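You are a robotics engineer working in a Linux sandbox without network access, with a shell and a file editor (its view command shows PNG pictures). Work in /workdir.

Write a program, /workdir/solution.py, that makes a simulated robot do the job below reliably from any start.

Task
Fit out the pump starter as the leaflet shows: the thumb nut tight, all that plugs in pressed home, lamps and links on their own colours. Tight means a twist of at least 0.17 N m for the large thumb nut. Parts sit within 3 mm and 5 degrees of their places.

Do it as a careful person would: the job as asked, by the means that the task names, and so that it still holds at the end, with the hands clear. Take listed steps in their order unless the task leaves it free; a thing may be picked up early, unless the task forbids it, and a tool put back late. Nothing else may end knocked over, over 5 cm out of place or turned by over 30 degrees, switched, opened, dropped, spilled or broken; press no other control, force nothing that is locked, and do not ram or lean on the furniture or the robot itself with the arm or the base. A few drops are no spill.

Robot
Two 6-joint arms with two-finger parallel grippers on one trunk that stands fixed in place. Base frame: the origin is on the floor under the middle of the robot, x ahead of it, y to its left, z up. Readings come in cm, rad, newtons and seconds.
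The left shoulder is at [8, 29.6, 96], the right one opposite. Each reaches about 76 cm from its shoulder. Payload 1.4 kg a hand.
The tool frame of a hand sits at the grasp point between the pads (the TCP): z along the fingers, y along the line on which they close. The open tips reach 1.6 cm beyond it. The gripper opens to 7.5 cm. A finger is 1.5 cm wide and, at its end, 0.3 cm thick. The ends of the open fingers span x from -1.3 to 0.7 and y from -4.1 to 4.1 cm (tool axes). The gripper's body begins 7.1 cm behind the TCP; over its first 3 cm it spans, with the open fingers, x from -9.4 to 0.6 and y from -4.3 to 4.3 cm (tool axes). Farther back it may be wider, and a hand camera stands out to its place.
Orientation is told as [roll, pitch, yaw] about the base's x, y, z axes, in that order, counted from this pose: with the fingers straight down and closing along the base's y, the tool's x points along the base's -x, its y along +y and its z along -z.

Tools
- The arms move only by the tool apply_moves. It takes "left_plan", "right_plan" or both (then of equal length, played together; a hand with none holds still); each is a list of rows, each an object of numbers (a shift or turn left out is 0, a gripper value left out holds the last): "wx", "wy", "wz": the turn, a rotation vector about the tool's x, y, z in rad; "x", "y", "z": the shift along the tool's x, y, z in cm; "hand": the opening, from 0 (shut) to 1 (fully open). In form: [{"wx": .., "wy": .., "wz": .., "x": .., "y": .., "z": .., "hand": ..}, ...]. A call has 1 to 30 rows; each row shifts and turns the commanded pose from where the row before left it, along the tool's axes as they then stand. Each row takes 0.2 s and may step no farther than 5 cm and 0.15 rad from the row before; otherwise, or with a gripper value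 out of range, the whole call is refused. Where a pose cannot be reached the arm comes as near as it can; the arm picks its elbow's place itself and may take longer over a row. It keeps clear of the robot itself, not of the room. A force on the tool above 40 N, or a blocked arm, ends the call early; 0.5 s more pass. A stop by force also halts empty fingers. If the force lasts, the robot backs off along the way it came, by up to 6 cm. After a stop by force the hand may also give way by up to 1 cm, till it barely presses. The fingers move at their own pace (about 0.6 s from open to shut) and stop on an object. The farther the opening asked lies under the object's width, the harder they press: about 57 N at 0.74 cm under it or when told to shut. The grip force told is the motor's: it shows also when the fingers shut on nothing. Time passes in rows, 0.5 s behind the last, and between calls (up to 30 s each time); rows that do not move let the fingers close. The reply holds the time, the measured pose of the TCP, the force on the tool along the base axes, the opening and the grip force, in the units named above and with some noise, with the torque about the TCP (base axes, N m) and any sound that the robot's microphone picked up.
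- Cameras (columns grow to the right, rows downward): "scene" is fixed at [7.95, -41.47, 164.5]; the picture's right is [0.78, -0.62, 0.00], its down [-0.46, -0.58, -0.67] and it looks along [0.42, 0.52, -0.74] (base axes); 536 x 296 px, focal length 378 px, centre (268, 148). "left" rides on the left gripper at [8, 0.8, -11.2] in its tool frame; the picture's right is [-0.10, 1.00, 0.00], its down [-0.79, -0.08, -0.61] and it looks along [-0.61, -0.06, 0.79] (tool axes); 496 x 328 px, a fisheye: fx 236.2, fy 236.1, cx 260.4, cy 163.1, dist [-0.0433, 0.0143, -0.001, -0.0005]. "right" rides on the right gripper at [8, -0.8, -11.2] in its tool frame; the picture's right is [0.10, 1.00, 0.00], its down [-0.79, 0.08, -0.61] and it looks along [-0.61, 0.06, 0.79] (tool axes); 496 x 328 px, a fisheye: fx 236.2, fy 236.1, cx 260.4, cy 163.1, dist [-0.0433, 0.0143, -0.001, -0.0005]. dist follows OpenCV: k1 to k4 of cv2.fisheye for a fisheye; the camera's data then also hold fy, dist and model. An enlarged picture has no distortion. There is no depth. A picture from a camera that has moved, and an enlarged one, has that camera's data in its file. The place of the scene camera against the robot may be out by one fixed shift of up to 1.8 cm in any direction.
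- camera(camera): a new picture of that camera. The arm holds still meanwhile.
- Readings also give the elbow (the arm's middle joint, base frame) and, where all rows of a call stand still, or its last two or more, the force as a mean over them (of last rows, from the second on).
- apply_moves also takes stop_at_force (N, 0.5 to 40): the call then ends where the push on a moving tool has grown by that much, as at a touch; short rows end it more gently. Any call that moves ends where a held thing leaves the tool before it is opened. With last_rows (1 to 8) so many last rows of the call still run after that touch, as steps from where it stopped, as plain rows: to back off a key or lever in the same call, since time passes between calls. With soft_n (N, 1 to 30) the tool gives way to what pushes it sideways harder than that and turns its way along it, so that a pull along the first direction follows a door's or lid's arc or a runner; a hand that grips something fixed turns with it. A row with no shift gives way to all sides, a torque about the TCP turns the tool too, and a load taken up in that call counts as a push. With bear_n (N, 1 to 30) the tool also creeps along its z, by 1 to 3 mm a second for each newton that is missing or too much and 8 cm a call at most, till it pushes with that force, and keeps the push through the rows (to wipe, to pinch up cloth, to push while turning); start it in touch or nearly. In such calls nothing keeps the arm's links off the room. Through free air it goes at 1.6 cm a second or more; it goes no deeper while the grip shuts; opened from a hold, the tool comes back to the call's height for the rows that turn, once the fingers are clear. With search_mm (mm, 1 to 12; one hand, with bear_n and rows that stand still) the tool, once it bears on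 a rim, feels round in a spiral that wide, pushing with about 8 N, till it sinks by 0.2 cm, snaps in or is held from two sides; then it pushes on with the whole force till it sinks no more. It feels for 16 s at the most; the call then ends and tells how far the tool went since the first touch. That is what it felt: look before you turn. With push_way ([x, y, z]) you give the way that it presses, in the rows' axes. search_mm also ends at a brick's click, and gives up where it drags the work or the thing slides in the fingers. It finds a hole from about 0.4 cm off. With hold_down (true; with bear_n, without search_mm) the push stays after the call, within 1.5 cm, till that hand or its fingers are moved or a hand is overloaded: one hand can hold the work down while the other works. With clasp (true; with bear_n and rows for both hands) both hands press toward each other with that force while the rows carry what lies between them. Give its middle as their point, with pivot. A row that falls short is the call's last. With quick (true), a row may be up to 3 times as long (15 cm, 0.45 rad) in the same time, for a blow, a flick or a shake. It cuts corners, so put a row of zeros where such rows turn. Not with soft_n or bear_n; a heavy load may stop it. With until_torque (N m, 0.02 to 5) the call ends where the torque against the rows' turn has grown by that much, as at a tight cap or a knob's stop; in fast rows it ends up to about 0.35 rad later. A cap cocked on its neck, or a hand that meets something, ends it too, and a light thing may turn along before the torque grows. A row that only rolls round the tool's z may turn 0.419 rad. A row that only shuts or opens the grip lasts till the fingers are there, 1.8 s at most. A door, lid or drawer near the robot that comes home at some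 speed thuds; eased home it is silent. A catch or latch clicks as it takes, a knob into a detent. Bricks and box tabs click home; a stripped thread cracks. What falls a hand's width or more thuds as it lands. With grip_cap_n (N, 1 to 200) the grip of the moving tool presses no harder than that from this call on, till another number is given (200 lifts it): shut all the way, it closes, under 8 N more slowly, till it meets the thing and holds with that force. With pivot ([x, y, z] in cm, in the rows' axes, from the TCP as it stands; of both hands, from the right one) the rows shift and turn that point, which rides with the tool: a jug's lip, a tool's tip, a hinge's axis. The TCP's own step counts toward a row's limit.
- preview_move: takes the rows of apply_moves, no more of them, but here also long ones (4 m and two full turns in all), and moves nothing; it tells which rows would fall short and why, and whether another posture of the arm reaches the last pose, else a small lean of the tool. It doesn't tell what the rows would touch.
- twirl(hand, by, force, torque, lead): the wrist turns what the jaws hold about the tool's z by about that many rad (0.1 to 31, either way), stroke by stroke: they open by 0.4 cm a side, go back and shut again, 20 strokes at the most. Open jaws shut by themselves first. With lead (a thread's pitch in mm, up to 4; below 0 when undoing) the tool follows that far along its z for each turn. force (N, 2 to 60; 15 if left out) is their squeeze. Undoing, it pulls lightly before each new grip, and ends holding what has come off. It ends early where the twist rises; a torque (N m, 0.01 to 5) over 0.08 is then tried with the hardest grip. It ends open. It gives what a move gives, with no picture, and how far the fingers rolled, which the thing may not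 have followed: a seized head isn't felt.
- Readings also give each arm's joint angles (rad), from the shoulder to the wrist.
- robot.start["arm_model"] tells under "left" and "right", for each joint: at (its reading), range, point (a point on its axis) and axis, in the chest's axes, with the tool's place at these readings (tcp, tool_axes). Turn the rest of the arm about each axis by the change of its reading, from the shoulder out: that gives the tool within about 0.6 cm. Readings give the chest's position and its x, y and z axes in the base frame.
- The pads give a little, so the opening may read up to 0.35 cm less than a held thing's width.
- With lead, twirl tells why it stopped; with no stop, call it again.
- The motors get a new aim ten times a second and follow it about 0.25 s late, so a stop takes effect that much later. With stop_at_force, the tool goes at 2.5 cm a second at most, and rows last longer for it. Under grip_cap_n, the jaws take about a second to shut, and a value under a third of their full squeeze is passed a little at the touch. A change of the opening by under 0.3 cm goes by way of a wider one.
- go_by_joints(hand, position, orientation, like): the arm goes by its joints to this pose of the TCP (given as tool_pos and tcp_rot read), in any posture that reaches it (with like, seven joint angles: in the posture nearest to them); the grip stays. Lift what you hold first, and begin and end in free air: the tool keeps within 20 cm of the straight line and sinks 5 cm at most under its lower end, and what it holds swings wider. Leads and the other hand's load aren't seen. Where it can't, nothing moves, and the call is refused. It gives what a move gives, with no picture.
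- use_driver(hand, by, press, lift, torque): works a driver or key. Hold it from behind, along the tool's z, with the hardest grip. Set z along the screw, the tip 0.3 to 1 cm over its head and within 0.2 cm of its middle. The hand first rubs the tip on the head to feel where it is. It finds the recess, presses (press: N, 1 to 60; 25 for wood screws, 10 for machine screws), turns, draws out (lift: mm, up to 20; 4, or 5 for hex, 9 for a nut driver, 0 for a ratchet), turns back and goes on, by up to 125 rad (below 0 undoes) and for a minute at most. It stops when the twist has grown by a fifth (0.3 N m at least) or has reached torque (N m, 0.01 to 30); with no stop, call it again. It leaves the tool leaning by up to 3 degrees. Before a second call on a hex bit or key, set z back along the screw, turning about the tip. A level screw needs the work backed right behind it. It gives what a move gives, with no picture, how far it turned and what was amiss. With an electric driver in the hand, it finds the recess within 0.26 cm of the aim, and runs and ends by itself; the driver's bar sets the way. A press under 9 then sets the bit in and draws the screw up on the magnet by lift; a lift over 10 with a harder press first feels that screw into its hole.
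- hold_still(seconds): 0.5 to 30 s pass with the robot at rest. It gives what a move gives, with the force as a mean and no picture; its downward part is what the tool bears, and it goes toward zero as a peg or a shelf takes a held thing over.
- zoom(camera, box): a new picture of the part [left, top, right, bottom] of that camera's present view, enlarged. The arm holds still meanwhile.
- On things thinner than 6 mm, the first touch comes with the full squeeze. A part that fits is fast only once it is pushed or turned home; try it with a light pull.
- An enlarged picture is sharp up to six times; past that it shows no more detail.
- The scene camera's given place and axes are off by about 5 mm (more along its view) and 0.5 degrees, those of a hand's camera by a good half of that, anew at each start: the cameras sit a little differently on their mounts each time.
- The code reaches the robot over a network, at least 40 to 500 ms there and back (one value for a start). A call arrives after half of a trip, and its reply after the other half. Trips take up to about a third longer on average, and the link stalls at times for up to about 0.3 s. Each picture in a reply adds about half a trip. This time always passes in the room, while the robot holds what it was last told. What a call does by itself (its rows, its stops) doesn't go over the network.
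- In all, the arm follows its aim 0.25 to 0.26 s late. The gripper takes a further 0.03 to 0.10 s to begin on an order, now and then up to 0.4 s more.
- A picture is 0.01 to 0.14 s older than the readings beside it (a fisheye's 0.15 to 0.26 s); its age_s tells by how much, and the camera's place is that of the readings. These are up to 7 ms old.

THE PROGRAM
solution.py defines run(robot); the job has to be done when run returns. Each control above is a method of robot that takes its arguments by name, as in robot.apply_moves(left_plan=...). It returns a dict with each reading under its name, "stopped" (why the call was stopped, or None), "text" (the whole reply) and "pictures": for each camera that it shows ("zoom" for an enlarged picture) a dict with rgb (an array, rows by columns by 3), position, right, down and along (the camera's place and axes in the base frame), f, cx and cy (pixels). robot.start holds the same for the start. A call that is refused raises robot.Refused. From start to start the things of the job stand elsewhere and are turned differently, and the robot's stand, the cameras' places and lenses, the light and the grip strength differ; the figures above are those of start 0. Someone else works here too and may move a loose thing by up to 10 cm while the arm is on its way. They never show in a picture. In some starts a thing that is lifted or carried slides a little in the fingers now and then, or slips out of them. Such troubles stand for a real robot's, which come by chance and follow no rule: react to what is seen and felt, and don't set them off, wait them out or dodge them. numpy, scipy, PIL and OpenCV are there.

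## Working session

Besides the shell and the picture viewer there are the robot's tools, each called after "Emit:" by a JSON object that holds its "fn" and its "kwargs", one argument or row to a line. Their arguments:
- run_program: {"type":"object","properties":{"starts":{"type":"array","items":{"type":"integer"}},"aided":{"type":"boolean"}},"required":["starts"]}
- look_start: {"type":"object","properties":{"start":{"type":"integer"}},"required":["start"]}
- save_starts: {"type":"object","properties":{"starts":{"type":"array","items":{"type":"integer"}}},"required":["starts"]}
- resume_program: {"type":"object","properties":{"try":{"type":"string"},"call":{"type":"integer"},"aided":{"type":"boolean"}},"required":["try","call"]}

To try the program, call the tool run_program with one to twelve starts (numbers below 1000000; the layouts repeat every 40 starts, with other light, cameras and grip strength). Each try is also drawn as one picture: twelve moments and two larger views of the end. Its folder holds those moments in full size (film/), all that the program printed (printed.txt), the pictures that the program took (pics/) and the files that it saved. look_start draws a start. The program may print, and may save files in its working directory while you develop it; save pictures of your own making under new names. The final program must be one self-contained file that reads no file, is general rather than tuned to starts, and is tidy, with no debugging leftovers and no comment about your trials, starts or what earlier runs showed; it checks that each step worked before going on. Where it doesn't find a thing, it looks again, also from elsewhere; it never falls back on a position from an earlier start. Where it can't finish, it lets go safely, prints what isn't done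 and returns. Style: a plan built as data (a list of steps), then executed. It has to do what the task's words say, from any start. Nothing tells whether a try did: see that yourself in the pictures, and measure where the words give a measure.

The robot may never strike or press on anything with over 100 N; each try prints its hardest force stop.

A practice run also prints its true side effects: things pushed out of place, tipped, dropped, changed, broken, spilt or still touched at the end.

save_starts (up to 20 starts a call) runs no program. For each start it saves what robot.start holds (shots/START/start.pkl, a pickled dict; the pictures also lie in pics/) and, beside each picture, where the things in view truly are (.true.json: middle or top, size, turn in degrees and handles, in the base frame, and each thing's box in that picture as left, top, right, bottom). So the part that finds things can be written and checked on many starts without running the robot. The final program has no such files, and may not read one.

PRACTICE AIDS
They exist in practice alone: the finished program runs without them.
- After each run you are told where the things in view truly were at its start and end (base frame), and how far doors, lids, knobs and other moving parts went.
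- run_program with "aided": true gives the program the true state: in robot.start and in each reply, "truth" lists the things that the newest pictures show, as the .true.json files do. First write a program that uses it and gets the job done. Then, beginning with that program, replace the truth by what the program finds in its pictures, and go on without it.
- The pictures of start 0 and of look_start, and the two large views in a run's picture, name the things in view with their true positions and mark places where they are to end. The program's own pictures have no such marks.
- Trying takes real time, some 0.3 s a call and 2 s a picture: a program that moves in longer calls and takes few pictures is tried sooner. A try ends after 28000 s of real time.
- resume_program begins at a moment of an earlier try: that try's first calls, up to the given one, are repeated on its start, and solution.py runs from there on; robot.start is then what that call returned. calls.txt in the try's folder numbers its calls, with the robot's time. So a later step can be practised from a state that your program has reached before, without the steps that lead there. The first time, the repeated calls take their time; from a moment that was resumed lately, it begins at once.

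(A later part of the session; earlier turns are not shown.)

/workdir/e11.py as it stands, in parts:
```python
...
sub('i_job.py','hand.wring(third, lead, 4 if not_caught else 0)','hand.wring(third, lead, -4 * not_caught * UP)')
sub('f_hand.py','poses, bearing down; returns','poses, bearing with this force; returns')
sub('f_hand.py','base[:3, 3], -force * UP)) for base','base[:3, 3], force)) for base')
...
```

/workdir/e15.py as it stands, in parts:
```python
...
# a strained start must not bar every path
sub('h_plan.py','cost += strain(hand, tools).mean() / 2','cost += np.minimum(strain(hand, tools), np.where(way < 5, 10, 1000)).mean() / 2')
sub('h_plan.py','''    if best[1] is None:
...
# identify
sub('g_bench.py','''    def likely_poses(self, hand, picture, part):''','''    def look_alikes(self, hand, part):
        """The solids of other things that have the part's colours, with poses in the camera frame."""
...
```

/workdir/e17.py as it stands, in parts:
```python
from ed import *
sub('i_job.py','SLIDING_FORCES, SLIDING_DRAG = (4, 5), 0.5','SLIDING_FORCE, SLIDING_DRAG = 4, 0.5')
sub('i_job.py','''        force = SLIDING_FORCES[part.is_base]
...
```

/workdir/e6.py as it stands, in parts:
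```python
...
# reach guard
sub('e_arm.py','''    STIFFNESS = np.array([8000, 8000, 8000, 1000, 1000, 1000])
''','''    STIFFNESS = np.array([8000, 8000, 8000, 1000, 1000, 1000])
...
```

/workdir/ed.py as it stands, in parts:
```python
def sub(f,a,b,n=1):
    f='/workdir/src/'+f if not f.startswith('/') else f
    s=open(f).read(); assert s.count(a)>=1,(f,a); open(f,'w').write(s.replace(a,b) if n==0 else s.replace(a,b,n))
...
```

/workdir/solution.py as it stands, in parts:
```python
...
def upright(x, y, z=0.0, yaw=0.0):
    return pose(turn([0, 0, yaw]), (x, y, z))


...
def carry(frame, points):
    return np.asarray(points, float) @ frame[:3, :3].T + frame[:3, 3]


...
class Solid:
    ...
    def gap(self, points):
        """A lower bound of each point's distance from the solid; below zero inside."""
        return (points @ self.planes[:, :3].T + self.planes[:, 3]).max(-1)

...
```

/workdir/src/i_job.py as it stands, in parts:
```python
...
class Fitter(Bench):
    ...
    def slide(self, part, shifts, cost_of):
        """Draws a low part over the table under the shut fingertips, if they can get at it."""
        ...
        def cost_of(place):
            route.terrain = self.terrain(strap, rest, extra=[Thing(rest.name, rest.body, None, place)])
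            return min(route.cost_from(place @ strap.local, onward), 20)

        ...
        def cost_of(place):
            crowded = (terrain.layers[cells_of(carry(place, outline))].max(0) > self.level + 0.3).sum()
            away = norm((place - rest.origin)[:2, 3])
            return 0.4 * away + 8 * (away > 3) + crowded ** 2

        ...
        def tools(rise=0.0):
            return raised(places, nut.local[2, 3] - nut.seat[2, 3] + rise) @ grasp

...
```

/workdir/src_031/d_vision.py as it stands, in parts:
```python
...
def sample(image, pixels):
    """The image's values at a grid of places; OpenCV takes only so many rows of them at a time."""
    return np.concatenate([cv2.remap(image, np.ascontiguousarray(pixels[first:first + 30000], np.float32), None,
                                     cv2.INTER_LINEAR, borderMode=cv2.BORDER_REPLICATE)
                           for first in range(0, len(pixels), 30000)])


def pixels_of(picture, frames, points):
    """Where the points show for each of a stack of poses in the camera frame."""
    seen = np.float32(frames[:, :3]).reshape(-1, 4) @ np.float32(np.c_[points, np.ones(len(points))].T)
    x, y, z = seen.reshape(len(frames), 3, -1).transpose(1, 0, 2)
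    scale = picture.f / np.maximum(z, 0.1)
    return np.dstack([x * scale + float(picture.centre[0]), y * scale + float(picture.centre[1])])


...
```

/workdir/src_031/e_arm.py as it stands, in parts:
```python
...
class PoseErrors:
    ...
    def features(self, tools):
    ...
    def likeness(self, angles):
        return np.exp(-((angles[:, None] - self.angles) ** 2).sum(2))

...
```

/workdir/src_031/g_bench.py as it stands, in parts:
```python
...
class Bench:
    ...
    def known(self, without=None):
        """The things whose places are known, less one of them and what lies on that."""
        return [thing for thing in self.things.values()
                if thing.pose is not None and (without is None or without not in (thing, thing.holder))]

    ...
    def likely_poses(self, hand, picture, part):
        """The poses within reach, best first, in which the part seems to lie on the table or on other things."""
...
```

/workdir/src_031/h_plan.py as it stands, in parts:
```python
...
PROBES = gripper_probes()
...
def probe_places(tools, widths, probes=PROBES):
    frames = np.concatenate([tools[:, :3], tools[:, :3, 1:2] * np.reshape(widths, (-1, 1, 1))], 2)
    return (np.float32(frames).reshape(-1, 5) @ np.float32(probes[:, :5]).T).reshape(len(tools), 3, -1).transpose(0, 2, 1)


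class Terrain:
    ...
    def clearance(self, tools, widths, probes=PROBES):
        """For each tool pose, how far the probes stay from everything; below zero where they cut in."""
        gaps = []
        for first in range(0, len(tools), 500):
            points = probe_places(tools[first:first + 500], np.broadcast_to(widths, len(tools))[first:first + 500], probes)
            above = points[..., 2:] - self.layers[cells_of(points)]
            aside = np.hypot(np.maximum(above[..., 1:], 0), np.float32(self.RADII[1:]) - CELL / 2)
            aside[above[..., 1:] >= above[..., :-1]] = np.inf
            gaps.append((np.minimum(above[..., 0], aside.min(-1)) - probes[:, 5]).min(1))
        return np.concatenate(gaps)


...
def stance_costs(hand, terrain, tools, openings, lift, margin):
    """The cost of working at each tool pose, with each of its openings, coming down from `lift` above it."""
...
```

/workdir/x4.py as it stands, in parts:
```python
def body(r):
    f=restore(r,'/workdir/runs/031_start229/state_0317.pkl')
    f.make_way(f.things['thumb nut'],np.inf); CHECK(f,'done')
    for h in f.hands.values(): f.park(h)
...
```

```bash
cd /workdir && cat src/a_geom.py src/a_mat.py | cut -c1-200; sed -n 1,200p src/b_solid.py
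```

```text
"""Fits out the pump starter as its leaflet shows.

The hand cameras measure every part against solid models of the kit.  Lengths are in cm, angles in rad,
poses are 4 x 4 matrices, and `a_b` names the pose of b in the frame of a.
"""
import contextlib
import functools
import itertools
import math
from collections import namedtuple

import cv2
import numpy as np
from numpy.linalg import inv, norm
from scipy.spatial import ConvexHull
from scipy.spatial.transform import Rotation


class Trouble(Exception):
    """A step did not come out as it should."""


# ---------------------------------------------------------------- poses

DEG = math.pi / 180
AHEAD, LEFT, UP = np.eye(3)
FINGERS_DOWN = np.diag([-1.0, 1.0, -1.0])


def turn(vector):
    return Rotation.from_rotvec(vector).as_matrix()


def turn_vector(rotation):
    return Rotation.from_matrix(rotation).as_rotvec()


def pose(rotation=np.eye(3), place=(0, 0, 0)):
    result = np.eye(4)
    result[:3, :3] = rotation
    result[:3, 3] = place
    return result


def upright(x, y, z=0.0, yaw=0.0):
    return pose(turn([0, 0, yaw]), (x, y, z))


def yaws(count):
    return [upright(0, 0, 0, 2 * math.pi * k / count) for k in range(count)]


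def raised(frame, height):
    return upright(0, 0, height) @ frame


def backed(tool, height):
    """The tool pose raised by this height, at first along the planes of its pads."""
    way = UP - tool[:3, 1] * tool[2, 1]
    return upright(*(min(height, 1.3) * way[:2] / way[2]), height) @ tool


def wrap(angle):
    return (angle + math.pi) % (2 * math.pi) - math.pi


def carry(frame, points):
    return np.asarray(points, float) @ frame[:3, :3].T + frame[:3, 3]


def unit(vectors):
    return vectors / (norm(vectors, axis=-1, keepdims=True) + 1e-12)


def dot(first, second):
    return (first * second).sum(-1)


def nudge(six):
    """The pose made of a shift and a rotation vector."""
    return pose(turn(six[3:]), six[:3])


def six_of(frame):
    return np.r_[frame[:3, 3], turn_vector(frame[:3, :3])]


def difference(first, second):
    """The shift and the rotation vector that lead from the first pose to the second, in the outer frame."""
    return np.r_[second[:3, 3] - first[:3, 3], turn_vector(second[:3, :3] @ first[:3, :3].T)]


def near(first, second, shift, angle):
    change = difference(first, second)
    return norm(change[:3]) < shift and norm(change[3:]) < angle


def offset_by(frames, sixes):
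    """Undoes `difference`, for one pose or for a stack of them."""
    result = np.array(frames)
    result[..., :3, :3] = turn(sixes[..., 3:]) @ frames[..., :3, :3]
    result[..., :3, 3] += sixes[..., :3]
    return result


def between(first, second, step, angle):
    """Poses that lead evenly from the first (left out) to the second."""
    change = difference(first, second)
    count = math.ceil(max(norm(change[:3]) / step, norm(change[3:]) / angle, 1e-6))
    return [offset_by(first, change * k / count) for k in range(1, count + 1)]


def adjoint(frame):
    """Carries a small nudge given in a frame over to the frame around it."""
    rotation = frame[:3, :3]
    return np.block([[rotation, np.cross(np.eye(3), frame[:3, 3]) @ rotation], [np.zeros((3, 3)), rotation]])


def doubt_about(frame, shift, angle):
    """The covariance of a pose that may be shifted along, and turned about, the axes of the given frame."""
    lever = adjoint(frame) * np.r_[np.broadcast_to(shift, 3), np.broadcast_to(angle, 3)]
    return lever @ lever.T


def tool_rotation(yaw, pitch):
    """Fingers down, leaned outward by pitch, heading along yaw."""
    return turn([0, 0, yaw]) @ turn([0, -pitch, 0]) @ FINGERS_DOWN


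def square_axes(columns):
    left, _, right = np.linalg.svd(np.transpose(columns))
    return left @ right


# ---------------------------------------------------------------- materials

MATERIALS = RED, YELLOW, GREEN, BLUE, ORANGE, BLACK, WHITE, PLATE, WOOD, BRASS, GLARE, TABLE = range(12)
SHINY = -2
LOOK_ALIKE = {WHITE: [WHITE, GLARE], YELLOW: [YELLOW, BRASS], BRASS: [BRASS, YELLOW, WOOD, GLARE]}
TABLE_RGB = np.array([160.0, 148.0, 120.0])
# Each material's shades once the table is balanced to TABLE_RGB: a share, the mean of colour_features
# and the upper triangle of a whitening matrix.
SHADES = {
    RED: [(0.1, 1.31, -0.20, 3.69, 3.7, -4.5, 4.2, 11.4, 2.2, 4.3),
          (0.9, 1.11, -0.08, 4.15, 8.9, 2.9, 0.4, 20.5, -4.2, 3.6)],
    YELLOW: [(0.1, 0.25, -1.55, 4.22, 13.7, 13.7, 13.6, 4.2, -1.5, 4.2),
             (0.9, 0.18, -1.24, 4.64, 28.4, 7.5, 5.6, 7.2, -1.1, 3.6)],
    GREEN: [(0.1, -0.55, -0.71, 3.78, 3.9, -4.1, -3.9, 13.6, -3.5, 4.0),
            (0.9, -0.59, -0.55, 4.28, 18.6, -9.6, -7.3, 20.7, 8.6, 3.5)],
    BLUE: [(0.1, -0.57, 0.86, 3.34, 8.0, -0.2, -0.1, 8.4, 9.1, 5.0),
           (1.0, -0.43, 0.51, 4.34, 15.7, 9.0, -3.1, 26.6, -2.7, 3.7)],
    ORANGE: [(0.2, 0.66, -0.93, 4.20, 8.1, 20.5, -1.6, 10.3, -2.1, 4.8),
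             (0.8, 0.62, -0.76, 4.47, 29.6, 14.8, -1.9, 13.8, -3.9, 4.7)],
    BLACK: [(0.8, -0.03, -0.01, 3.63, 18.4, 3.5, -8.2, 26.1, 2.5, 3.0),
            (0.2, 0.04, -0.08, 3.79, 19.2, 11.2, 6.2, 15.5, -3.3, 4.2)],
    WHITE: [(0.1, 0.13, -0.15, 4.79, 14.5, 11.0, -0.8, 21.9, -4.8, 4.8),
            (0.3, 0.02, -0.05, 4.60, 30.0, 5.0, 0.0, 26.0, 0.0, 3.5),
            (1.0, 0.03, -0.07, 5.25, 29.2, 6.0, 2.8, 24.3, -4.8, 3.4)],
    PLATE: [(0.1, 0.01, -0.00, 4.26, 24.1, -8.2, 6.8, 25.3, -0.2, 6.0),
            (1.0, -0.08, -0.02, 4.79, 33.3, 3.8, 3.3, 28.7, 0.6, 4.0)],
    WOOD: [(0.1, 0.25, -0.41, 4.26, 28.1, 4.0, -3.5, 21.4, -3.9, 3.7),
           (1.0, 0.24, -0.40, 4.74, 32.4, -1.0, 8.2, 26.8, 2.5, 3.9)],
    BRASS: [(0.4, 0.32, -1.02, 4.15, 25.1, 8.1, 11.8, 12.0, -0.1, 4.2),
            (0.6, 0.25, -0.80, 4.51, 27.2, 18.1, 3.8, 11.9, -2.8, 5.5)],
    TABLE: [(0.1, 0.07, -0.19, 4.03, 28.8, 6.9, -0.7, 26.0, -3.5, 3.0),
            (1.0, 0.07, -0.19, 4.89, 34.8, 5.4, -0.6, 29.9, 2.6, 3.9)],
}


# ---------------------------------------------------------------- solid models

class Solid:
    """A convex piece of one colour: the hull of `points`, grown by `bevel`; `glossy` points lie on a mirroring face."""

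    def __init__(self, points, colour, bevel=0.0, outlined=True, glossy=False):
        self.points = np.asarray(points, float)
        self.colour, self.bevel, self.outlined = colour, bevel, outlined
        self.glossy = np.broadcast_to(glossy, len(self.points))
        planes = ConvexHull(self.points).equations
        self.planes = planes[np.unique(planes.round(3) + 0.0, axis=0, return_index=True)[1]]
        self.planes[:, 3] -= bevel
        self.centre = (self.points.min(0) + self.points.max(0)) / 2
        self.radius = norm(self.points - self.centre, axis=1).max() + bevel

    def entry(self, eye, rays, margin=0.0):
        """How far along each unit ray from the eye the solid, grown by margin, begins; inf for a miss."""
        result = np.full(len(rays), np.inf)
        offset = self.centre - eye
        close = offset @ offset - (rays @ offset) ** 2 < (self.radius + 2 * abs(margin)) ** 2
        if close.any():
            slope = rays[close] @ self.planes[:, :3].T
            reach = -(self.planes[:, :3] @ eye + self.planes[:, 3] - margin) / np.where(slope == 0, 1e-12, slope)
            first = np.where(slope < 0, reach, 0).max(1)
            last = np.where(slope >= 0, reach, np.inf).min(1)
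            result[close] = np.where(first < last, first, np.inf)
        return result

    def gap(self, points):
        """A lower bound of each point's distance from the solid; below zero inside."""
        return (points @ self.planes[:, :3].T + self.planes[:, 3]).max(-1)

    def outline(self, eye):
        """The silhouette seen from the eye, as pairs of indices into the points."""
        along = unit(self.centre - eye)
        right = unit(np.cross(along, [0.31, 0.53, 0.79]))
        rays = self.points - eye
        depth = rays @ along
        if depth.min() < 0.5:
            return np.zeros((0, 2), int)
        flat = np.stack([rays @ right, rays @ np.cross(along, right)], 1) / depth[:, None]
        ring = cv2.convexHull((1000 * flat).astype(np.float32), returnPoints=False)[:, 0]
        return np.stack([ring, np.roll(ring, -1)], 1)


Mark = namedtuple("Mark", "points facing colour")
Body = namedtuple("Body", "solids marks", defaults=[()])


def ring_of(x, y, radius, count=32):
    angles = np.arange(count) * 2 * math.pi / count
    return np.stack([x + radius * np.cos(angles), y + radius * np.sin(angles)], 1)


def at_height(outline, z):
    return np.c_[outline, np.full(len(outline), z)]


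def block(x, y, length, width, z0, z1, colour, bevel=0.0, corner=0.0):
    """An upright box, `length` along x, with rounded edges and perhaps rounder upright corners."""
    corner = max(corner, bevel)
    outline = []
    for k, (sx, sy) in enumerate([(1, 1), (-1, 1), (-1, -1), (1, -1)]):
        for angle in np.linspace(k, k + 1, 5 if corner > bevel else 1) * math.pi / 2:
            outline.append([x + sx * (length / 2 - corner) + (corner - bevel) * math.cos(angle),
                            y + sy * (width / 2 - corner) + (corner - bevel) * math.sin(angle)])
    return Solid(np.r_[at_height(outline, z0 + bevel), at_height(outline, z1 - bevel)], colour, bevel)


def lathe(x, y, profile, colour, bevel=0.0):
    """A round piece about an upright axis; the profile lists (radius, height) before the bevel is added."""
    return Solid(np.concatenate([at_height(ring_of(x, y, r), z) for r, z in profile]), colour, bevel)


def drum(x, y, radius, z0, z1, colour, bevel=0.0):
    return lathe(x, y, [(radius - bevel, z0 + bevel), (radius - bevel, z1 - bevel)], colour, bevel)


def with_glossy_top(solid):
    heights = solid.points[:, 2]
    return Solid(solid.points, solid.colour, solid.bevel, glossy=heights == heights.max())


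def circle_mark(x, y, z, radius, colour=SHINY):
    return Mark(at_height(ring_of(x, y, radius, 24), z), UP, colour)


def moved(body, frame):
    solids = [Solid(carry(frame, s.points), s.colour, s.bevel, s.outlined, s.glossy) for s in body.solids]
    return Body(solids, [Mark(carry(frame, m.points), frame[:3, :3] @ m.facing, m.colour) for m in body.marks])


def joined(*bodies):
    return Body([s for b in bodies for s in b.solids], [m for b in bodies for m in b.marks])


def first_hits(scene, eye, rays, margin=0.0, skip=None):
    """For rays from the eye into a list of (body, pose): the distance to the first solid and its colour."""
    depth, colour = np.full(len(rays), np.inf), np.full(len(rays), -1)
    for body, frame in scene:
        local_eye, local_rays = carry(inv(frame), eye), rays @ frame[:3, :3]
        for solid in body.solids:
            entry = solid.entry(local_eye, local_rays, margin)
            if skip is not None:
                entry[skip == id(solid)] = np.inf
            nearer = entry < depth
            depth[nearer], colour[nearer] = entry[nearer], solid.colour
    return depth, colour
```

```bash
cd /workdir && for n in 815 941 1081 1276 1354 1386 1400 1476 1488 1512 1549 1598 1694 1909 2199 2409; do sed -n "${n},$((n+1))p" solution.py; echo --; done
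```

```text
            apron = sample(floor, pixels_of(picture, cam_room @ frames, points[lowest] + (inset + 0.6) * outward[lowest]))
            scores = (contrast * sample(clear, inner)).mean(1) + 0.3 * apron.mean(1)
--
        kernel = features @ features.T + np.kron(self.likeness(self.angles), self.SMOOTH) + np.kron(recency, self.RECENT)
        for k, noise in enumerate(doubts):
--
        """Leads the tool through these poses, bearing with this force; returns the torque about the vertical at the end."""
        bases = offset_by(self.errors.reads(np.array(tools)), np.tile(lead, (len(tools), 1)))
--
            fit = self.fit(hand, picture, thing, thing.local, [shift, shift, 0.6 * shift], [angle, angle, 2 * angle], strides)
            if fit.quality > GOOD_FIT and fit.count > 12:
--
        inside = min(solid.gap(carry(inv(thing.pose), middle)) for thing in self.known(part) for solid in thing.body.solids)
        hanging, sunk = (points[:, 2] - terrain.layers[cells][:, 2]).min(), (self.ground[cells] - points[:, 2]).max()
--
            close = [frame for frame in self.likely_poses(hand, picture, part) if norm(frame[:3, 3] - middle) < radius + 2]
            best = improved(best, map(tried, distinct(close, 10, alike)), 0.06)
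--
        """Looks for a part in any posture, with a close-up of each likely place; it is likelier near where it was lost."""
        guesses = distinct(self.likely_poses(hand, picture, part), 3, lambda one, other: near(one, other, 3.5, 4))
--
    probes = np.r_[np.c_[fingers, np.ones(len(fingers)), np.sign(fingers[:, 1]) / 2, np.clip(-0.1 * fingers[:, 2], 0, 1)],
                   np.c_[bulk, np.tile([1, 0, 0.8], (len(bulk), 1))]]
--
    return (np.float32(frames).reshape(-1, 5) @ np.float32(probes[:, :5]).T).reshape(len(tools), 3, -1).transpose(0, 2, 1)

--
            points = probe_places(tools[first:first + 500], np.broadcast_to(widths, len(tools))[first:first + 500], probes)
            above = points[..., 2:] - self.layers[cells_of(points)]
--
            row[chunk] = (np.min([solid.gap(points) for solid in part.body.solids], 0) > 0.3 * PROBES[:, 5] - 0.03).all(1)
    usable = free[0] & free[1]
--
    cost = 6 * np.exp(-np.maximum(reach, 0) / 1.3) + 5 * np.maximum(1.4 - reach, 0) + 2 * np.exp(-8 * np.maximum(spare, 0))
    return np.where((reach > Arm.LEAST_REACH + 0.3 * margin) & (spare > 0.02 + 0.05 * margin), cost, np.inf)
--
    costs = np.max([stance_costs(hand, beside, upright(*share * shift) @ tools, shut, 1, 0.3) for share in (0, 0.5, 1)], 0)
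    costs += stance_costs(hand, before, raised(tools, 0.7), shut, 1, 0.3)
--
        """Fits a part that lies about where it did; returns the fit's quality and the pose, level as before if that fits."""
        room, others = pose(part.pose[:3, :3].T), self.surroundings(hand, part)
--
                slides.append(slide._replace(cost=slide.cost + 0.7 * crowded.sum() + cost_of(upright(*shift) @ part.pose)))
        return min(slides, key=lambda slide: slide.cost)
--
        """After a mishap: frees and lifts the hand at work, which may keep this part, and looks for what has got away."""
        for hand in self.hands.values():
--
```

```bash
cd /workdir && cat ed.py; sed -n 1,350p src/d_vision.py
```

```text
def sub(f,a,b,n=1):
    f='/workdir/src/'+f if not f.startswith('/') else f
    s=open(f).read(); assert s.count(a)>=1,(f,a); open(f,'w').write(s.replace(a,b) if n==0 else s.replace(a,b,n))
def cut(f,a,b,new):
    """replace from the start of a up to (not including) b"""
    f='/workdir/src/'+f
    s=open(f).read(); i=s.index(a); j=s.index(b,i+1) if b else len(s); open(f,'w').write(s[:i]+new+s[j:])
# ---------------------------------------------------------------- pictures and model fitting

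def colour_features(rgb):
    logs = np.log(np.asarray(rgb, np.float32) + 10)
    return np.stack([logs[..., 0] - logs[..., 1], logs[..., 2] - logs[..., 1], logs.mean(-1)], -1)


def colour_table():
    """For each of 64^3 colours, the probability of each material."""
    levels = np.arange(64) * 4 + 1.5
    features = colour_features(np.stack(np.meshgrid(levels, levels, levels, indexing="ij"), -1).reshape(-1, 3))
    table = np.full((len(features), len(MATERIALS)), 1e-5, np.float32)
    for material, shades in SHADES.items():
        for share, *numbers in shades:
            whiten = np.zeros((3, 3), np.float32)
            whiten[np.triu_indices(3)] = numbers[3:]
            distance = (((features - np.float32(numbers[:3])) @ whiten) ** 2).sum(1)
            table[:, material] += share * whiten.diagonal().prod() * (1 + distance / 8) ** -5.5
    table[-1, GLARE] = 1e6
    return table / table.sum(1, keepdims=True)


class Picture:
    """An undistorted picture, with blurred copies of its colours and of its material maps."""
    WAYS = 6
    table, least_tint = None, 0.1

    def __init__(self, data, gain=1.0):
        if Picture.table is None:
            Picture.table = colour_table()
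        self.rgb, self.f = data["rgb"], data["f"]
        self.centre = np.array([data["cx"], data["cy"]]) - 0.5
        self.size = np.array(self.rgb.shape[1::-1])
        self.smooth = cv2.GaussianBlur(self.rgb.astype(np.float32), (0, 0), 0.8)
        self.set_gain(gain)

    def set_gain(self, gain):
        level = np.clip(self.smooth * gain / 4, 0, 63).astype(np.int32)
        self.index = level[..., 0] * 4096 + level[..., 1] * 64 + level[..., 2]
        self.index[self.smooth[..., :2].min(2) > 246] = len(Picture.table) - 1
        self.maps = {}

    def material(self, colour, blur=0.0):
        if (colour, blur) not in self.maps:
            self.maps[colour, blur] = (cv2.GaussianBlur(self.material(colour), (0, 0), blur) if blur else
                                       Picture.table[:, LOOK_ALIKE.get(colour, [colour])].sum(1)[self.index])
        return self.maps[colour, blur]

    def edge_map(self, way, reach):
        """How clear an edge, lying across one of the WAYS, comes within so many pixels of each place."""
        if "edges" not in self.maps:
            shade = np.sqrt(self.smooth + 10)
            slopes = np.stack([cv2.Sobel(shade, -1, *order, scale=0.25) for order in ((1, 0), (0, 1))], -1)
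            angles = np.arange(self.WAYS) * math.pi / self.WAYS
            across = norm(slopes @ np.float32([np.cos(angles), np.sin(angles)]), axis=2)
            self.maps["edges"] = across / (across + 0.6) * (across / (across.max(2, keepdims=True) + 1e-6)) ** 4
        grown = cv2.dilate(np.ascontiguousarray(self.maps["edges"][..., way]), np.ones((reach + 1, reach + 1)))
        return cv2.GaussianBlur(grown, (0, 0), reach / 2)

    def pixels(self, points):
        return self.f * points[..., :2] / np.maximum(points[..., 2:], 0.1) + self.centre

    def shows(self, pixels, border=2):
        return ((pixels > border) & (pixels < self.size - 1 - border)).all(-1)


def sample(image, pixels):
    """The image's values at a grid of places; OpenCV takes only so many rows of them at a time."""
    return np.concatenate([cv2.remap(image, np.ascontiguousarray(pixels[first:first + 30000], np.float32), None,
                                     cv2.INTER_LINEAR, borderMode=cv2.BORDER_REPLICATE)
                           for first in range(0, len(pixels), 30000)])


def pixels_of(picture, frames, points):
    """Where the points show for each of a stack of poses in the camera frame."""
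    seen = np.float32(frames[:, :3]).reshape(-1, 4) @ np.float32(np.c_[points, np.ones(len(points))].T)
    x, y, z = seen.reshape(len(frames), 3, -1).transpose(1, 0, 2)
    scale = picture.f / np.maximum(z, 0.1)
    return np.dstack([x * scale + float(picture.centre[0]), y * scale + float(picture.centre[1])])


Edges = namedtuple("Edges", "points outward colours glossy")


def spread(starts, ends, spacing):
    """Evenly spaced places along a chain of segments: the segment and the fraction of each."""
    lengths = norm(ends - starts, axis=1)
    total = np.r_[0, np.cumsum(lengths)]
    count = max(int(total[-1] / spacing), 6)
    places = (np.arange(count) + 0.5) * total[-1] / count
    index = np.searchsorted(total, places) - 1
    return index, (places - total[index]) / lengths[index]


def edge_points(piece, eye, pairs, fractions):
    """Points on the edges of a solid or a mark, and the way that leads outward across the line of sight."""
    starts, ends = piece.points[pairs[:, 0]], piece.points[pairs[:, 1]]
    points = starts + fractions[:, None] * (ends - starts)
    outward = unit(np.cross(ends - starts, points - eye))
    outward *= np.sign((outward * (points - piece.points.mean(0))).sum(1) + 1e-9)[:, None]
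    return points + getattr(piece, "bevel", 0.0) * outward, outward


def body_edges(body, eye, spacing, around=(), in_view=None):
    """Samples of the body's edges that show from the eye, `spacing` rad apart, all in the body's frame."""
    found = [np.zeros((0, 9))]
    for piece in list(body.solids) + list(body.marks):
        solid, middle = isinstance(piece, Solid), piece.points.mean(0)
        if solid:
            pairs = piece.outline(eye) if piece.outlined else []
        else:
            index = np.arange(len(piece.points))
            pairs = np.stack([index, np.roll(index, -1)], 1) if unit(eye - middle) @ piece.facing > 0.15 else []
        if len(pairs):
            index, fractions = spread(*piece.points[pairs.T], spacing * norm(middle - eye))
            labels = np.tile([piece.colour, id(piece) if solid else 0], (len(index), 1))
            glossy = piece.glossy[pairs[index]].all(1) if solid else np.zeros(len(index))
            found.append(np.c_[np.hstack(edge_points(piece, eye, pairs[index], fractions)), labels, glossy])
    rows = np.concatenate(found)
    if in_view is not None:
        rows = rows[in_view(rows[:, :3])]
    points, outward, colours, owners = rows[:, :3], rows[:, 3:6], rows[:, 6].astype(int), rows[:, 7].astype(np.int64)
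    own = [(body, np.eye(4))]
    distance, rays = norm(points - eye, axis=1), unit(points - eye)
    keep = first_hits(own, eye, rays, -0.03, owners)[0] > distance - 0.12
    keep &= first_hits(around, eye, rays, 0.06)[0] > distance - 0.6
    behind = first_hits(own + list(around), eye, unit(points + 0.08 * outward - eye), 0.0, owners)[1]
    keep &= (behind != colours) | (colours < 0) | (owners == 0)
    return Edges(points[keep], outward[keep], colours[keep], rows[keep, 8] > 0)


def visible_edges(picture, body, cam_body, others, spacing=7.0):
    def in_view(points):
        seen = carry(cam_body, points)
        return picture.shows(picture.pixels(seen), 4) & (seen[:, 2] > 2)

    body_cam = inv(cam_body)
    around = [(other, body_cam @ frame) for other, frame in others]
    edges = body_edges(body, body_cam[:3, 3], spacing / picture.f, around, in_view)
    return edges._replace(colours=np.where(edges.glossy, SHINY, edges.colours))


def project_edges(picture, edges, cam_body):
    points = carry(cam_body, edges.points)
    pixels = picture.pixels(points)
    outward = edges.outward @ cam_body[:3, :3].T
    return points, pixels, unit(outward[:, :2])


def find_edges(picture, pixels, normals, colours, stride, reach=6):
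    """Looks across each predicted edge; returns the distance to the real one in pixels, and a weight."""
    steps = np.arange(-reach - 2, reach + 3) * stride
    lines = pixels[:, None] + steps[None, :, None] * normals[:, None]
    inside = np.full(lines.shape[:2], 0.5, np.float32)
    for colour in np.unique(colours[colours >= 0]):
        inside[colours == colour] = sample(picture.material(colour, 0.5 * stride), lines[colours == colour])
    inside[~picture.shows(lines, 0)] = np.nan
    drop = np.nan_to_num(np.clip(inside[:, :-4] - inside[:, 4:], 0, 1))
    if stride > 1.5:
        strength = np.nan_to_num(np.clip(inside[:, 1:-3] - inside[:, 3:-1], 0, 1))
        score = strength
    else:
        sideways = normals[:, None, ::-1] * [1.5, -1.5]
        shade = np.sqrt(sum(sample(picture.smooth, lines + k * sideways) for k in (-1, 0, 1)) / 3 + 10)
        strength = norm(shade[:, 3:-1] - shade[:, 1:-3], axis=2)
        score = strength / (strength + 0.6) * np.where(colours[:, None] < 0, 0.7, 0.25 + 0.75 * drop)
    peaks = (strength[:, 1:-1] >= strength[:, :-2]) & (strength[:, 1:-1] > strength[:, 2:])
    rating = score[:, 1:-1] * peaks * np.exp(-0.5 * (np.arange(1 - reach, reach) / (0.6 * reach)) ** 2)
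    best, rows = rating.argmax(1) + 1, np.arange(len(pixels))
    before, here, after = (strength[rows, best + k] for k in (-1, 0, 1))
    fine = np.clip(0.5 * (before - after) / np.minimum(before - 2 * here + after, -1e-6), -0.5, 0.5)
    return (best - reach + fine) * stride, score[rows, best] * peaks[rows, best - 1]


def pixel_slopes(picture, edges, cam_body):
    """How a small nudge of the body, in its own frame, moves each edge along its normal in the picture."""
    points, _, normals = project_edges(picture, edges, cam_body)
    slope = np.c_[normals, -(normals * points[:, :2]).sum(1) / points[:, 2]] * picture.f / points[:, 2:]
    slope = slope @ cam_body[:3, :3]
    return np.c_[slope, np.cross(edges.points, slope)]


def colour_along(picture, pixels, colours, blur=0.0):
    """The probability of each sample's own material; the last axis of pixels but one runs over the samples."""
    result = np.ones(pixels.shape[:-1], np.float32)
    for colour in np.unique(colours[colours >= 0]):
        result[:, colours == colour] = sample(picture.material(colour, blur), pixels[:, colours == colour])
    return result


Fit = namedtuple("Fit", "pose quality count doubt")
COARSE, FINE = (8, 4, 2, 1, 1), (3, 1, 1)


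def fit_pose(picture, body, guess, doubt, others=(), strides=COARSE, start=None):
    """Refines the body's pose in the camera frame; `doubt` is the guess's covariance in the body's frame."""
    current, prior = guess if start is None else start, inv(doubt)
    for stride in strides:
        edges = visible_edges(picture, body, current, others)
        if not len(edges.points):
            return Fit(guess, 0.0, 0, doubt)
        _, pixels, normals = project_edges(picture, edges, current)
        slopes = pixel_slopes(picture, edges, current)
        misses, weights = find_edges(picture, pixels, normals, edges.colours, stride)
        step, strayed = np.zeros(6), six_of(inv(guess) @ current)
        for scale in np.array([3, 2, 1.4, 1, 0.8, 0.8]) * stride:
            trust = weights / (1 + ((misses - slopes @ step) / scale) ** 2) ** 2 / (1.5 * stride) ** 2
            information = slopes.T @ (slopes * trust[:, None]) + prior
            step = np.linalg.solve(information, slopes.T @ (trust * misses) - prior @ strayed)
        current = current @ nudge(step)
    tinted = colour_along(picture, (pixels - 3 * normals)[None], edges.colours)[0] >= picture.least_tint
    agree = (np.abs(misses - slopes @ step) < 1.8) & (weights > 0.1) & tinted
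    backing = np.mean([*tinted[edges.colours >= 0], True, False])
    return Fit(current, min(agree.mean(), 0.35 + 1.5 * backing), int(agree.sum()), inv(information))


def distinct(items, count, same):
    """The first so many of the items that are not the same as an earlier one."""
    kept = []
    for item in items:
        if len(kept) < count and not any(same(item, other) for other in kept):
            kept.append(item)
    return kept


def scatter_fit(picture, body, guess, doubt, others):
    """Tries thousands of poses spread as the doubt allows, and refines those whose edges match best."""
    edges = visible_edges(picture, body, guess, others)
    if len(edges.points) < 6:
        return Fit(guess, 0.0, 0, doubt)
    edges = Edges(*(field[::len(field) // 90 + 1] for field in edges))
    _, _, normals = project_edges(picture, edges, guess)
    directions = np.round(np.arctan2(normals[:, 1], normals[:, 0]) * Picture.WAYS / math.pi).astype(int) % Picture.WAYS
    root, random = np.linalg.cholesky(doubt), np.random.default_rng(0)
    chosen = np.zeros((1, 6))
    for width, reach in ((1.3, 6), (0.4, 4), (0.15, 2)):
        draws = np.repeat(chosen, 4000 // len(chosen), 0)
        draws += width * random.standard_normal(draws.shape)
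        frames = guess @ offset_by(np.tile(np.eye(4), (len(draws), 1, 1)), draws @ root.T)
        pixels = pixels_of(picture, frames, edges.points)
        match = np.empty(pixels.shape[:2], np.float32)
        for way in np.unique(directions):
            match[:, directions == way] = sample(picture.edge_map(way, reach), pixels[:, directions == way])
        match *= 0.4 + 0.6 * colour_along(picture, pixels - (reach + 1) * np.float32(normals), edges.colours, 1.5)
        order = np.argsort(0.004 * (draws ** 2).sum(1) - match.mean(1))[:200]
        best = distinct(order, 20, lambda one, other: np.abs(pixels[one] - pixels[other]).max() <= 1.5 * reach)
        chosen = draws[best]
    fits = [fit_pose(picture, body, guess, doubt, others, (1, 1), start) for start in frames[best[:3]]]
    return max(fits, key=lambda fit: fit.quality)


def fit_surely(picture, body, guess, doubt, others, strides=COARSE):
    """The plain fit if that is good, else the better of it and a scattered search."""
    fit = fit_pose(picture, body, guess, doubt, others, strides)
    if fit.quality > 0.78:
        return fit
    other = scatter_fit(picture, body, guess, doubt, others)
    return other if other.quality > fit.quality + 0.02 else fit


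def fit_warily(picture, body, guess, doubt, wider, others, strides=COARSE):
    """Fits under ever wider doubts, a wider fit counting only if clearly better; also tells whether one did.

    `wider` lists each further doubt with the quality that makes it needless and the gain that it must bring.
    """
    best = first = fit_surely(picture, body, guess, doubt, others, strides)
    for more, enough, gain in wider:
        if best.quality < enough:
            fit = fit_surely(picture, body, guess, doubt + more, others)
            if fit.quality > max(best.quality + gain, 0.55) and fit.count > max(best.count, 17):
                best = fit
    return best, best is not first


def covered(picture, scene, margin):
    """A map of the pixels that the bodies, given in the camera frame, take up."""
    grid = np.stack(np.meshgrid(*(np.arange(1.5, size, 4) for size in picture.size)), -1)
    rays = unit(np.dstack([(grid - picture.centre) / picture.f, np.ones(grid.shape[:2])]))
    hit = np.isfinite(first_hits(scene, np.zeros(3), rays.reshape(-1, 3), margin)[0])
    return cv2.resize(hit.reshape(grid.shape[:2]).astype(np.float32), tuple(picture.size.tolist()))


def print_bias(picture, frame, radius):
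    """For a can at this pose in the camera frame: 1 if only its upper half shows print, -1 if only its lower half."""
    eye = inv(frame)[:3, 3]
    angles = math.atan2(eye[1], eye[0]) + np.linspace(-1.1, 1.1, 24)
    side = np.c_[np.cos(angles), np.sin(angles), 0 * angles] * radius + np.linspace(0.3 * UP, 6.3 * UP, 41)[:, None]
    shades = np.sqrt(sample(picture.smooth, picture.pixels(carry(frame, side))).mean(2))
    lower, upper = np.maximum(np.abs(np.diff(shades, axis=0)) - 0.5, 0).reshape(2, -1).mean(1)
    return (upper - lower) / (upper + lower + 0.05)


def colours_of(body):
    return {piece.colour for piece in [*body.solids, *body.marks] if piece.colour >= 0}


def radius_of(body):
    return max(norm(solid.points[:, :2], axis=1).max() for solid in body.solids)


def polar_places(closest, farthest, step):
    """Frames spread over a ring about the origin, each with its x pointing outward."""
    ranges = np.arange(closest, farthest, step)
    turns = [np.arange(-math.pi, math.pi, step / r) for r in ranges]
    ranges, turns = np.repeat(ranges, [len(t) for t in turns]), np.concatenate(turns)
    frames = np.tile(np.eye(4), (len(turns), 1, 1))
    frames[:, :3, :3] = turn(turns[:, None] * UP)
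    frames[:, :3, 3] = ranges[:, None] * frames[:, :3, 0]
    return frames


Guess = namedtuple("Guess", "score pose")


def search_ground(picture, camera, body, rests, heights, hidden, known):
    """The poses on the ground at which the body's coloured outline matches the picture, with their scores.

    `heights` gives the ground's height at places.  `hidden` maps the pixels that tell nothing, `known` those
    that show other things.
    """
    radius, cam_room = radius_of(body), inv(camera)
    step, inset = 0.35 + radius / 20, 0.3 + radius / 35
    clear = cv2.copyMakeBorder(1 - hidden[1:-1, 1:-1], 1, 1, 1, 1, cv2.BORDER_CONSTANT, value=0)
    tinted = sum(picture.material(colour) for colour in colours_of(body))
    tinted = cv2.dilate(tinted * clear, np.ones((5, 5))) * clear
    floor = np.maximum(picture.material(TABLE, 1.0), known)
    middle = carry(rests[0], np.mean([solid.centre for solid in body.solids], 0))
    found = []
    for closest, farthest in ((1, 14), (14, 25), (25, 40), (40, 60), (60, 80)):
        frames = upright(*camera[:2, 3]) @ polar_places(closest, farthest, step)
        frames[:, 2, 3] = heights(frames[:, :3, 3])
        eye = np.array([-(closest + farthest) / 2, 0, camera[2, 3] - np.median(frames[:, 2, 3])])
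        frames = frames[sample(tinted, pixels_of(picture, cam_room @ frames, [middle * UP]))[:, 0] > 0.4]
        blur = round(0.4 * step * picture.f / norm(eye), 1)
        for rest in rests if len(frames) else ():
            edges = body_edges(body, carry(inv(rest), eye), (0.25 + radius / 6) / norm(eye))
            chosen = np.flatnonzero(edges.colours >= 0)
            if not len(chosen):
                continue
            points, outward, shades, _ = (field[chosen[::len(chosen) // 60 + 1]] for field in edges)
            points, outward = carry(rest, points), outward @ rest[:3, :3].T
            inner, outer = (pixels_of(picture, cam_room @ frames, points + side * outward) for side in (-inset, inset))
            contrast = colour_along(picture, inner, shades, blur)
            contrast -= colour_along(picture, outer, shades, blur) * sample(clear, outer)
            lowest = np.argsort(points[:, 2] + 0.3 * points[:, 0])[:len(points) // 4 + 1]
            apron = sample(floor, pixels_of(picture, cam_room @ frames, points[lowest] + (inset + 0.6) * outward[lowest]))
            scores = (contrast * sample(clear, inner)).mean(1) + 0.3 * apron.mean(1)
            found += [Guess(scores[k], frames[k] @ rest) for k in np.argsort(-scores)[:25] if scores[k] > 0.5]
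    return found
```

```bash
cd /workdir && cat > e18.py <<'EOF'
from ed import *
sub('d_vision.py','''            apron = sample(floor, pixels_of(picture, cam_room @ frames, points[lowest] + (inset + 0.6) * outward[lowest]))
''','''            before_foot = points[lowest] + (inset + 0.6) * outward[lowest]
            apron = sample(floor, pixels_of(picture, cam_room @ frames, before_foot))
''')
sub('e_arm.py','''        kernel = features @ features.T + np.kron(self.likeness(self.angles), self.SMOOTH) + np.kron(recency, self.RECENT)
''','''        kernel = features @ features.T + np.kron(self.likeness(self.angles), self.SMOOTH)
        kernel += np.kron(recency, self.RECENT)
''')
sub('f_hand.py','bearing with this force; returns the torque about the vertical at the end.','bearing with this force; returns the last torque about the vertical.')
sub('g_bench.py','''            fit = self.fit(hand, picture, thing, thing.local, [shift, shift, 0.6 * shift], [angle, angle, 2 * angle], strides)
''','''            shifts, angles = [shift, shift, 0.6 * shift], [angle, angle, 2 * angle]
            fit = self.fit(hand, picture, thing, thing.local, shifts, angles, strides)
''')
sub('g_bench.py','''        inside = min(solid.gap(carry(inv(thing.pose), middle)) for thing in self.known(part) for solid in thing.body.solids)
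''','''        inside = min(solid.gap(carry(inv(thing.pose), middle))
                     for thing in self.known(part) for solid in thing.body.solids)
''')
sub('g_bench.py','''            close = [frame for frame in self.likely_poses(hand, picture, part) if norm(frame[:3, 3] - middle) < radius + 2]
''','''            close = [frame for frame in self.likely_poses(hand, picture, part)
                     if norm(frame[:3, 3] - middle) < radius + 2]
''')
sub('g_bench.py','Looks for a part in any posture, with a close-up of each likely place; it is likelier near where it was lost.','Looks for a part in any posture, with a close-up of each likely place, favouring where it was lost.')
sub('h_plan.py','''    probes = np.r_[np.c_[fingers, np.ones(len(fingers)), np.sign(fingers[:, 1]) / 2, np.clip(-0.1 * fingers[:, 2], 0, 1)],
''','''    margins = np.clip(-0.1 * fingers[:, 2], 0, 1)
    probes = np.r_[np.c_[fingers, np.ones(len(fingers)), np.sign(fingers[:, 1]) / 2, margins],
''')
sub('h_plan.py','''    return (np.float32(frames).reshape(-1, 5) @ np.float32(probes[:, :5]).T).reshape(len(tools), 3, -1).transpose(0, 2, 1)
''','''    places = np.float32(frames).reshape(-1, 5) @ np.float32(probes[:, :5]).T
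    return places.reshape(len(tools), 3, -1).transpose(0, 2, 1)
''')
sub('h_plan.py','''        gaps = []
        for first in range(0, len(tools), 500):
            points = probe_places(tools[first:first + 500], np.broadcast_to(widths, len(tools))[first:first + 500], probes)
''','''        gaps, widths = [], np.broadcast_to(widths, len(tools))
        for first in range(0, len(tools), 500):
            points = probe_places(tools[first:first + 500], widths[first:first + 500], probes)
''')
sub('h_plan.py','''            row[chunk] = (np.min([solid.gap(points) for solid in part.body.solids], 0) > 0.3 * PROBES[:, 5] - 0.03).all(1)
''','''            gaps = np.min([solid.gap(points) for solid in part.body.solids], 0)
            row[chunk] = (gaps > 0.3 * PROBES[:, 5] - 0.03).all(1)
''')
sub('h_plan.py','''    cost = 6 * np.exp(-np.maximum(reach, 0) / 1.3) + 5 * np.maximum(1.4 - reach, 0) + 2 * np.exp(-8 * np.maximum(spare, 0))
''','''    cost = 6 * np.exp(-np.maximum(reach, 0) / 1.3) + 5 * np.maximum(1.4 - reach, 0)
    cost += 2 * np.exp(-8 * np.maximum(spare, 0))
''')
sub('h_plan.py','''    costs = np.max([stance_costs(hand, beside, upright(*share * shift) @ tools, shut, 1, 0.3) for share in (0, 0.5, 1)], 0)
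''','''    costs = np.max([stance_costs(hand, beside, upright(*share * shift) @ tools, shut, 1, 0.3)
                    for share in (0, 0.5, 1)], 0)
''')
sub('i_job.py',"Fits a part that lies about where it did; returns the fit's quality and the pose, level as before if that fits.","Fits a part that lies about where it did; returns the quality, the pose, and whether it has been upset.")
sub('i_job.py','''                slides.append(slide._replace(cost=slide.cost + 0.7 * crowded.sum() + cost_of(upright(*shift) @ part.pose)))
''','''                further = 0.7 * crowded.sum() + cost_of(upright(*shift) @ part.pose)
                slides.append(slide._replace(cost=slide.cost + further))
''')
sub('i_job.py',"After a mishap: frees and lifts the hand at work, which may keep this part, and looks for what has got away.","After a mishap: frees and lifts the hand at work, which may keep this part; looks for what got away.")
EOF
python e18.py && python build.py && python lint.py; tail -c 300 solution.py | cat -A | tail -4; grep -n -B3 -A1 '^# -----' solution.py | grep -c '^[0-9]*-$'; python build.py x0.py
```

```text
used once: []
2491 lines; >120: 0 max 120
[]
        print(f"Giving up ({trouble}). Not done: " + ", ".join(step.part for step in to_do))$
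    for hand in fitter.hands.values():$
        with contextlib.suppress(*fitter.mishaps):$
            fitter.park(hand)$
31
```

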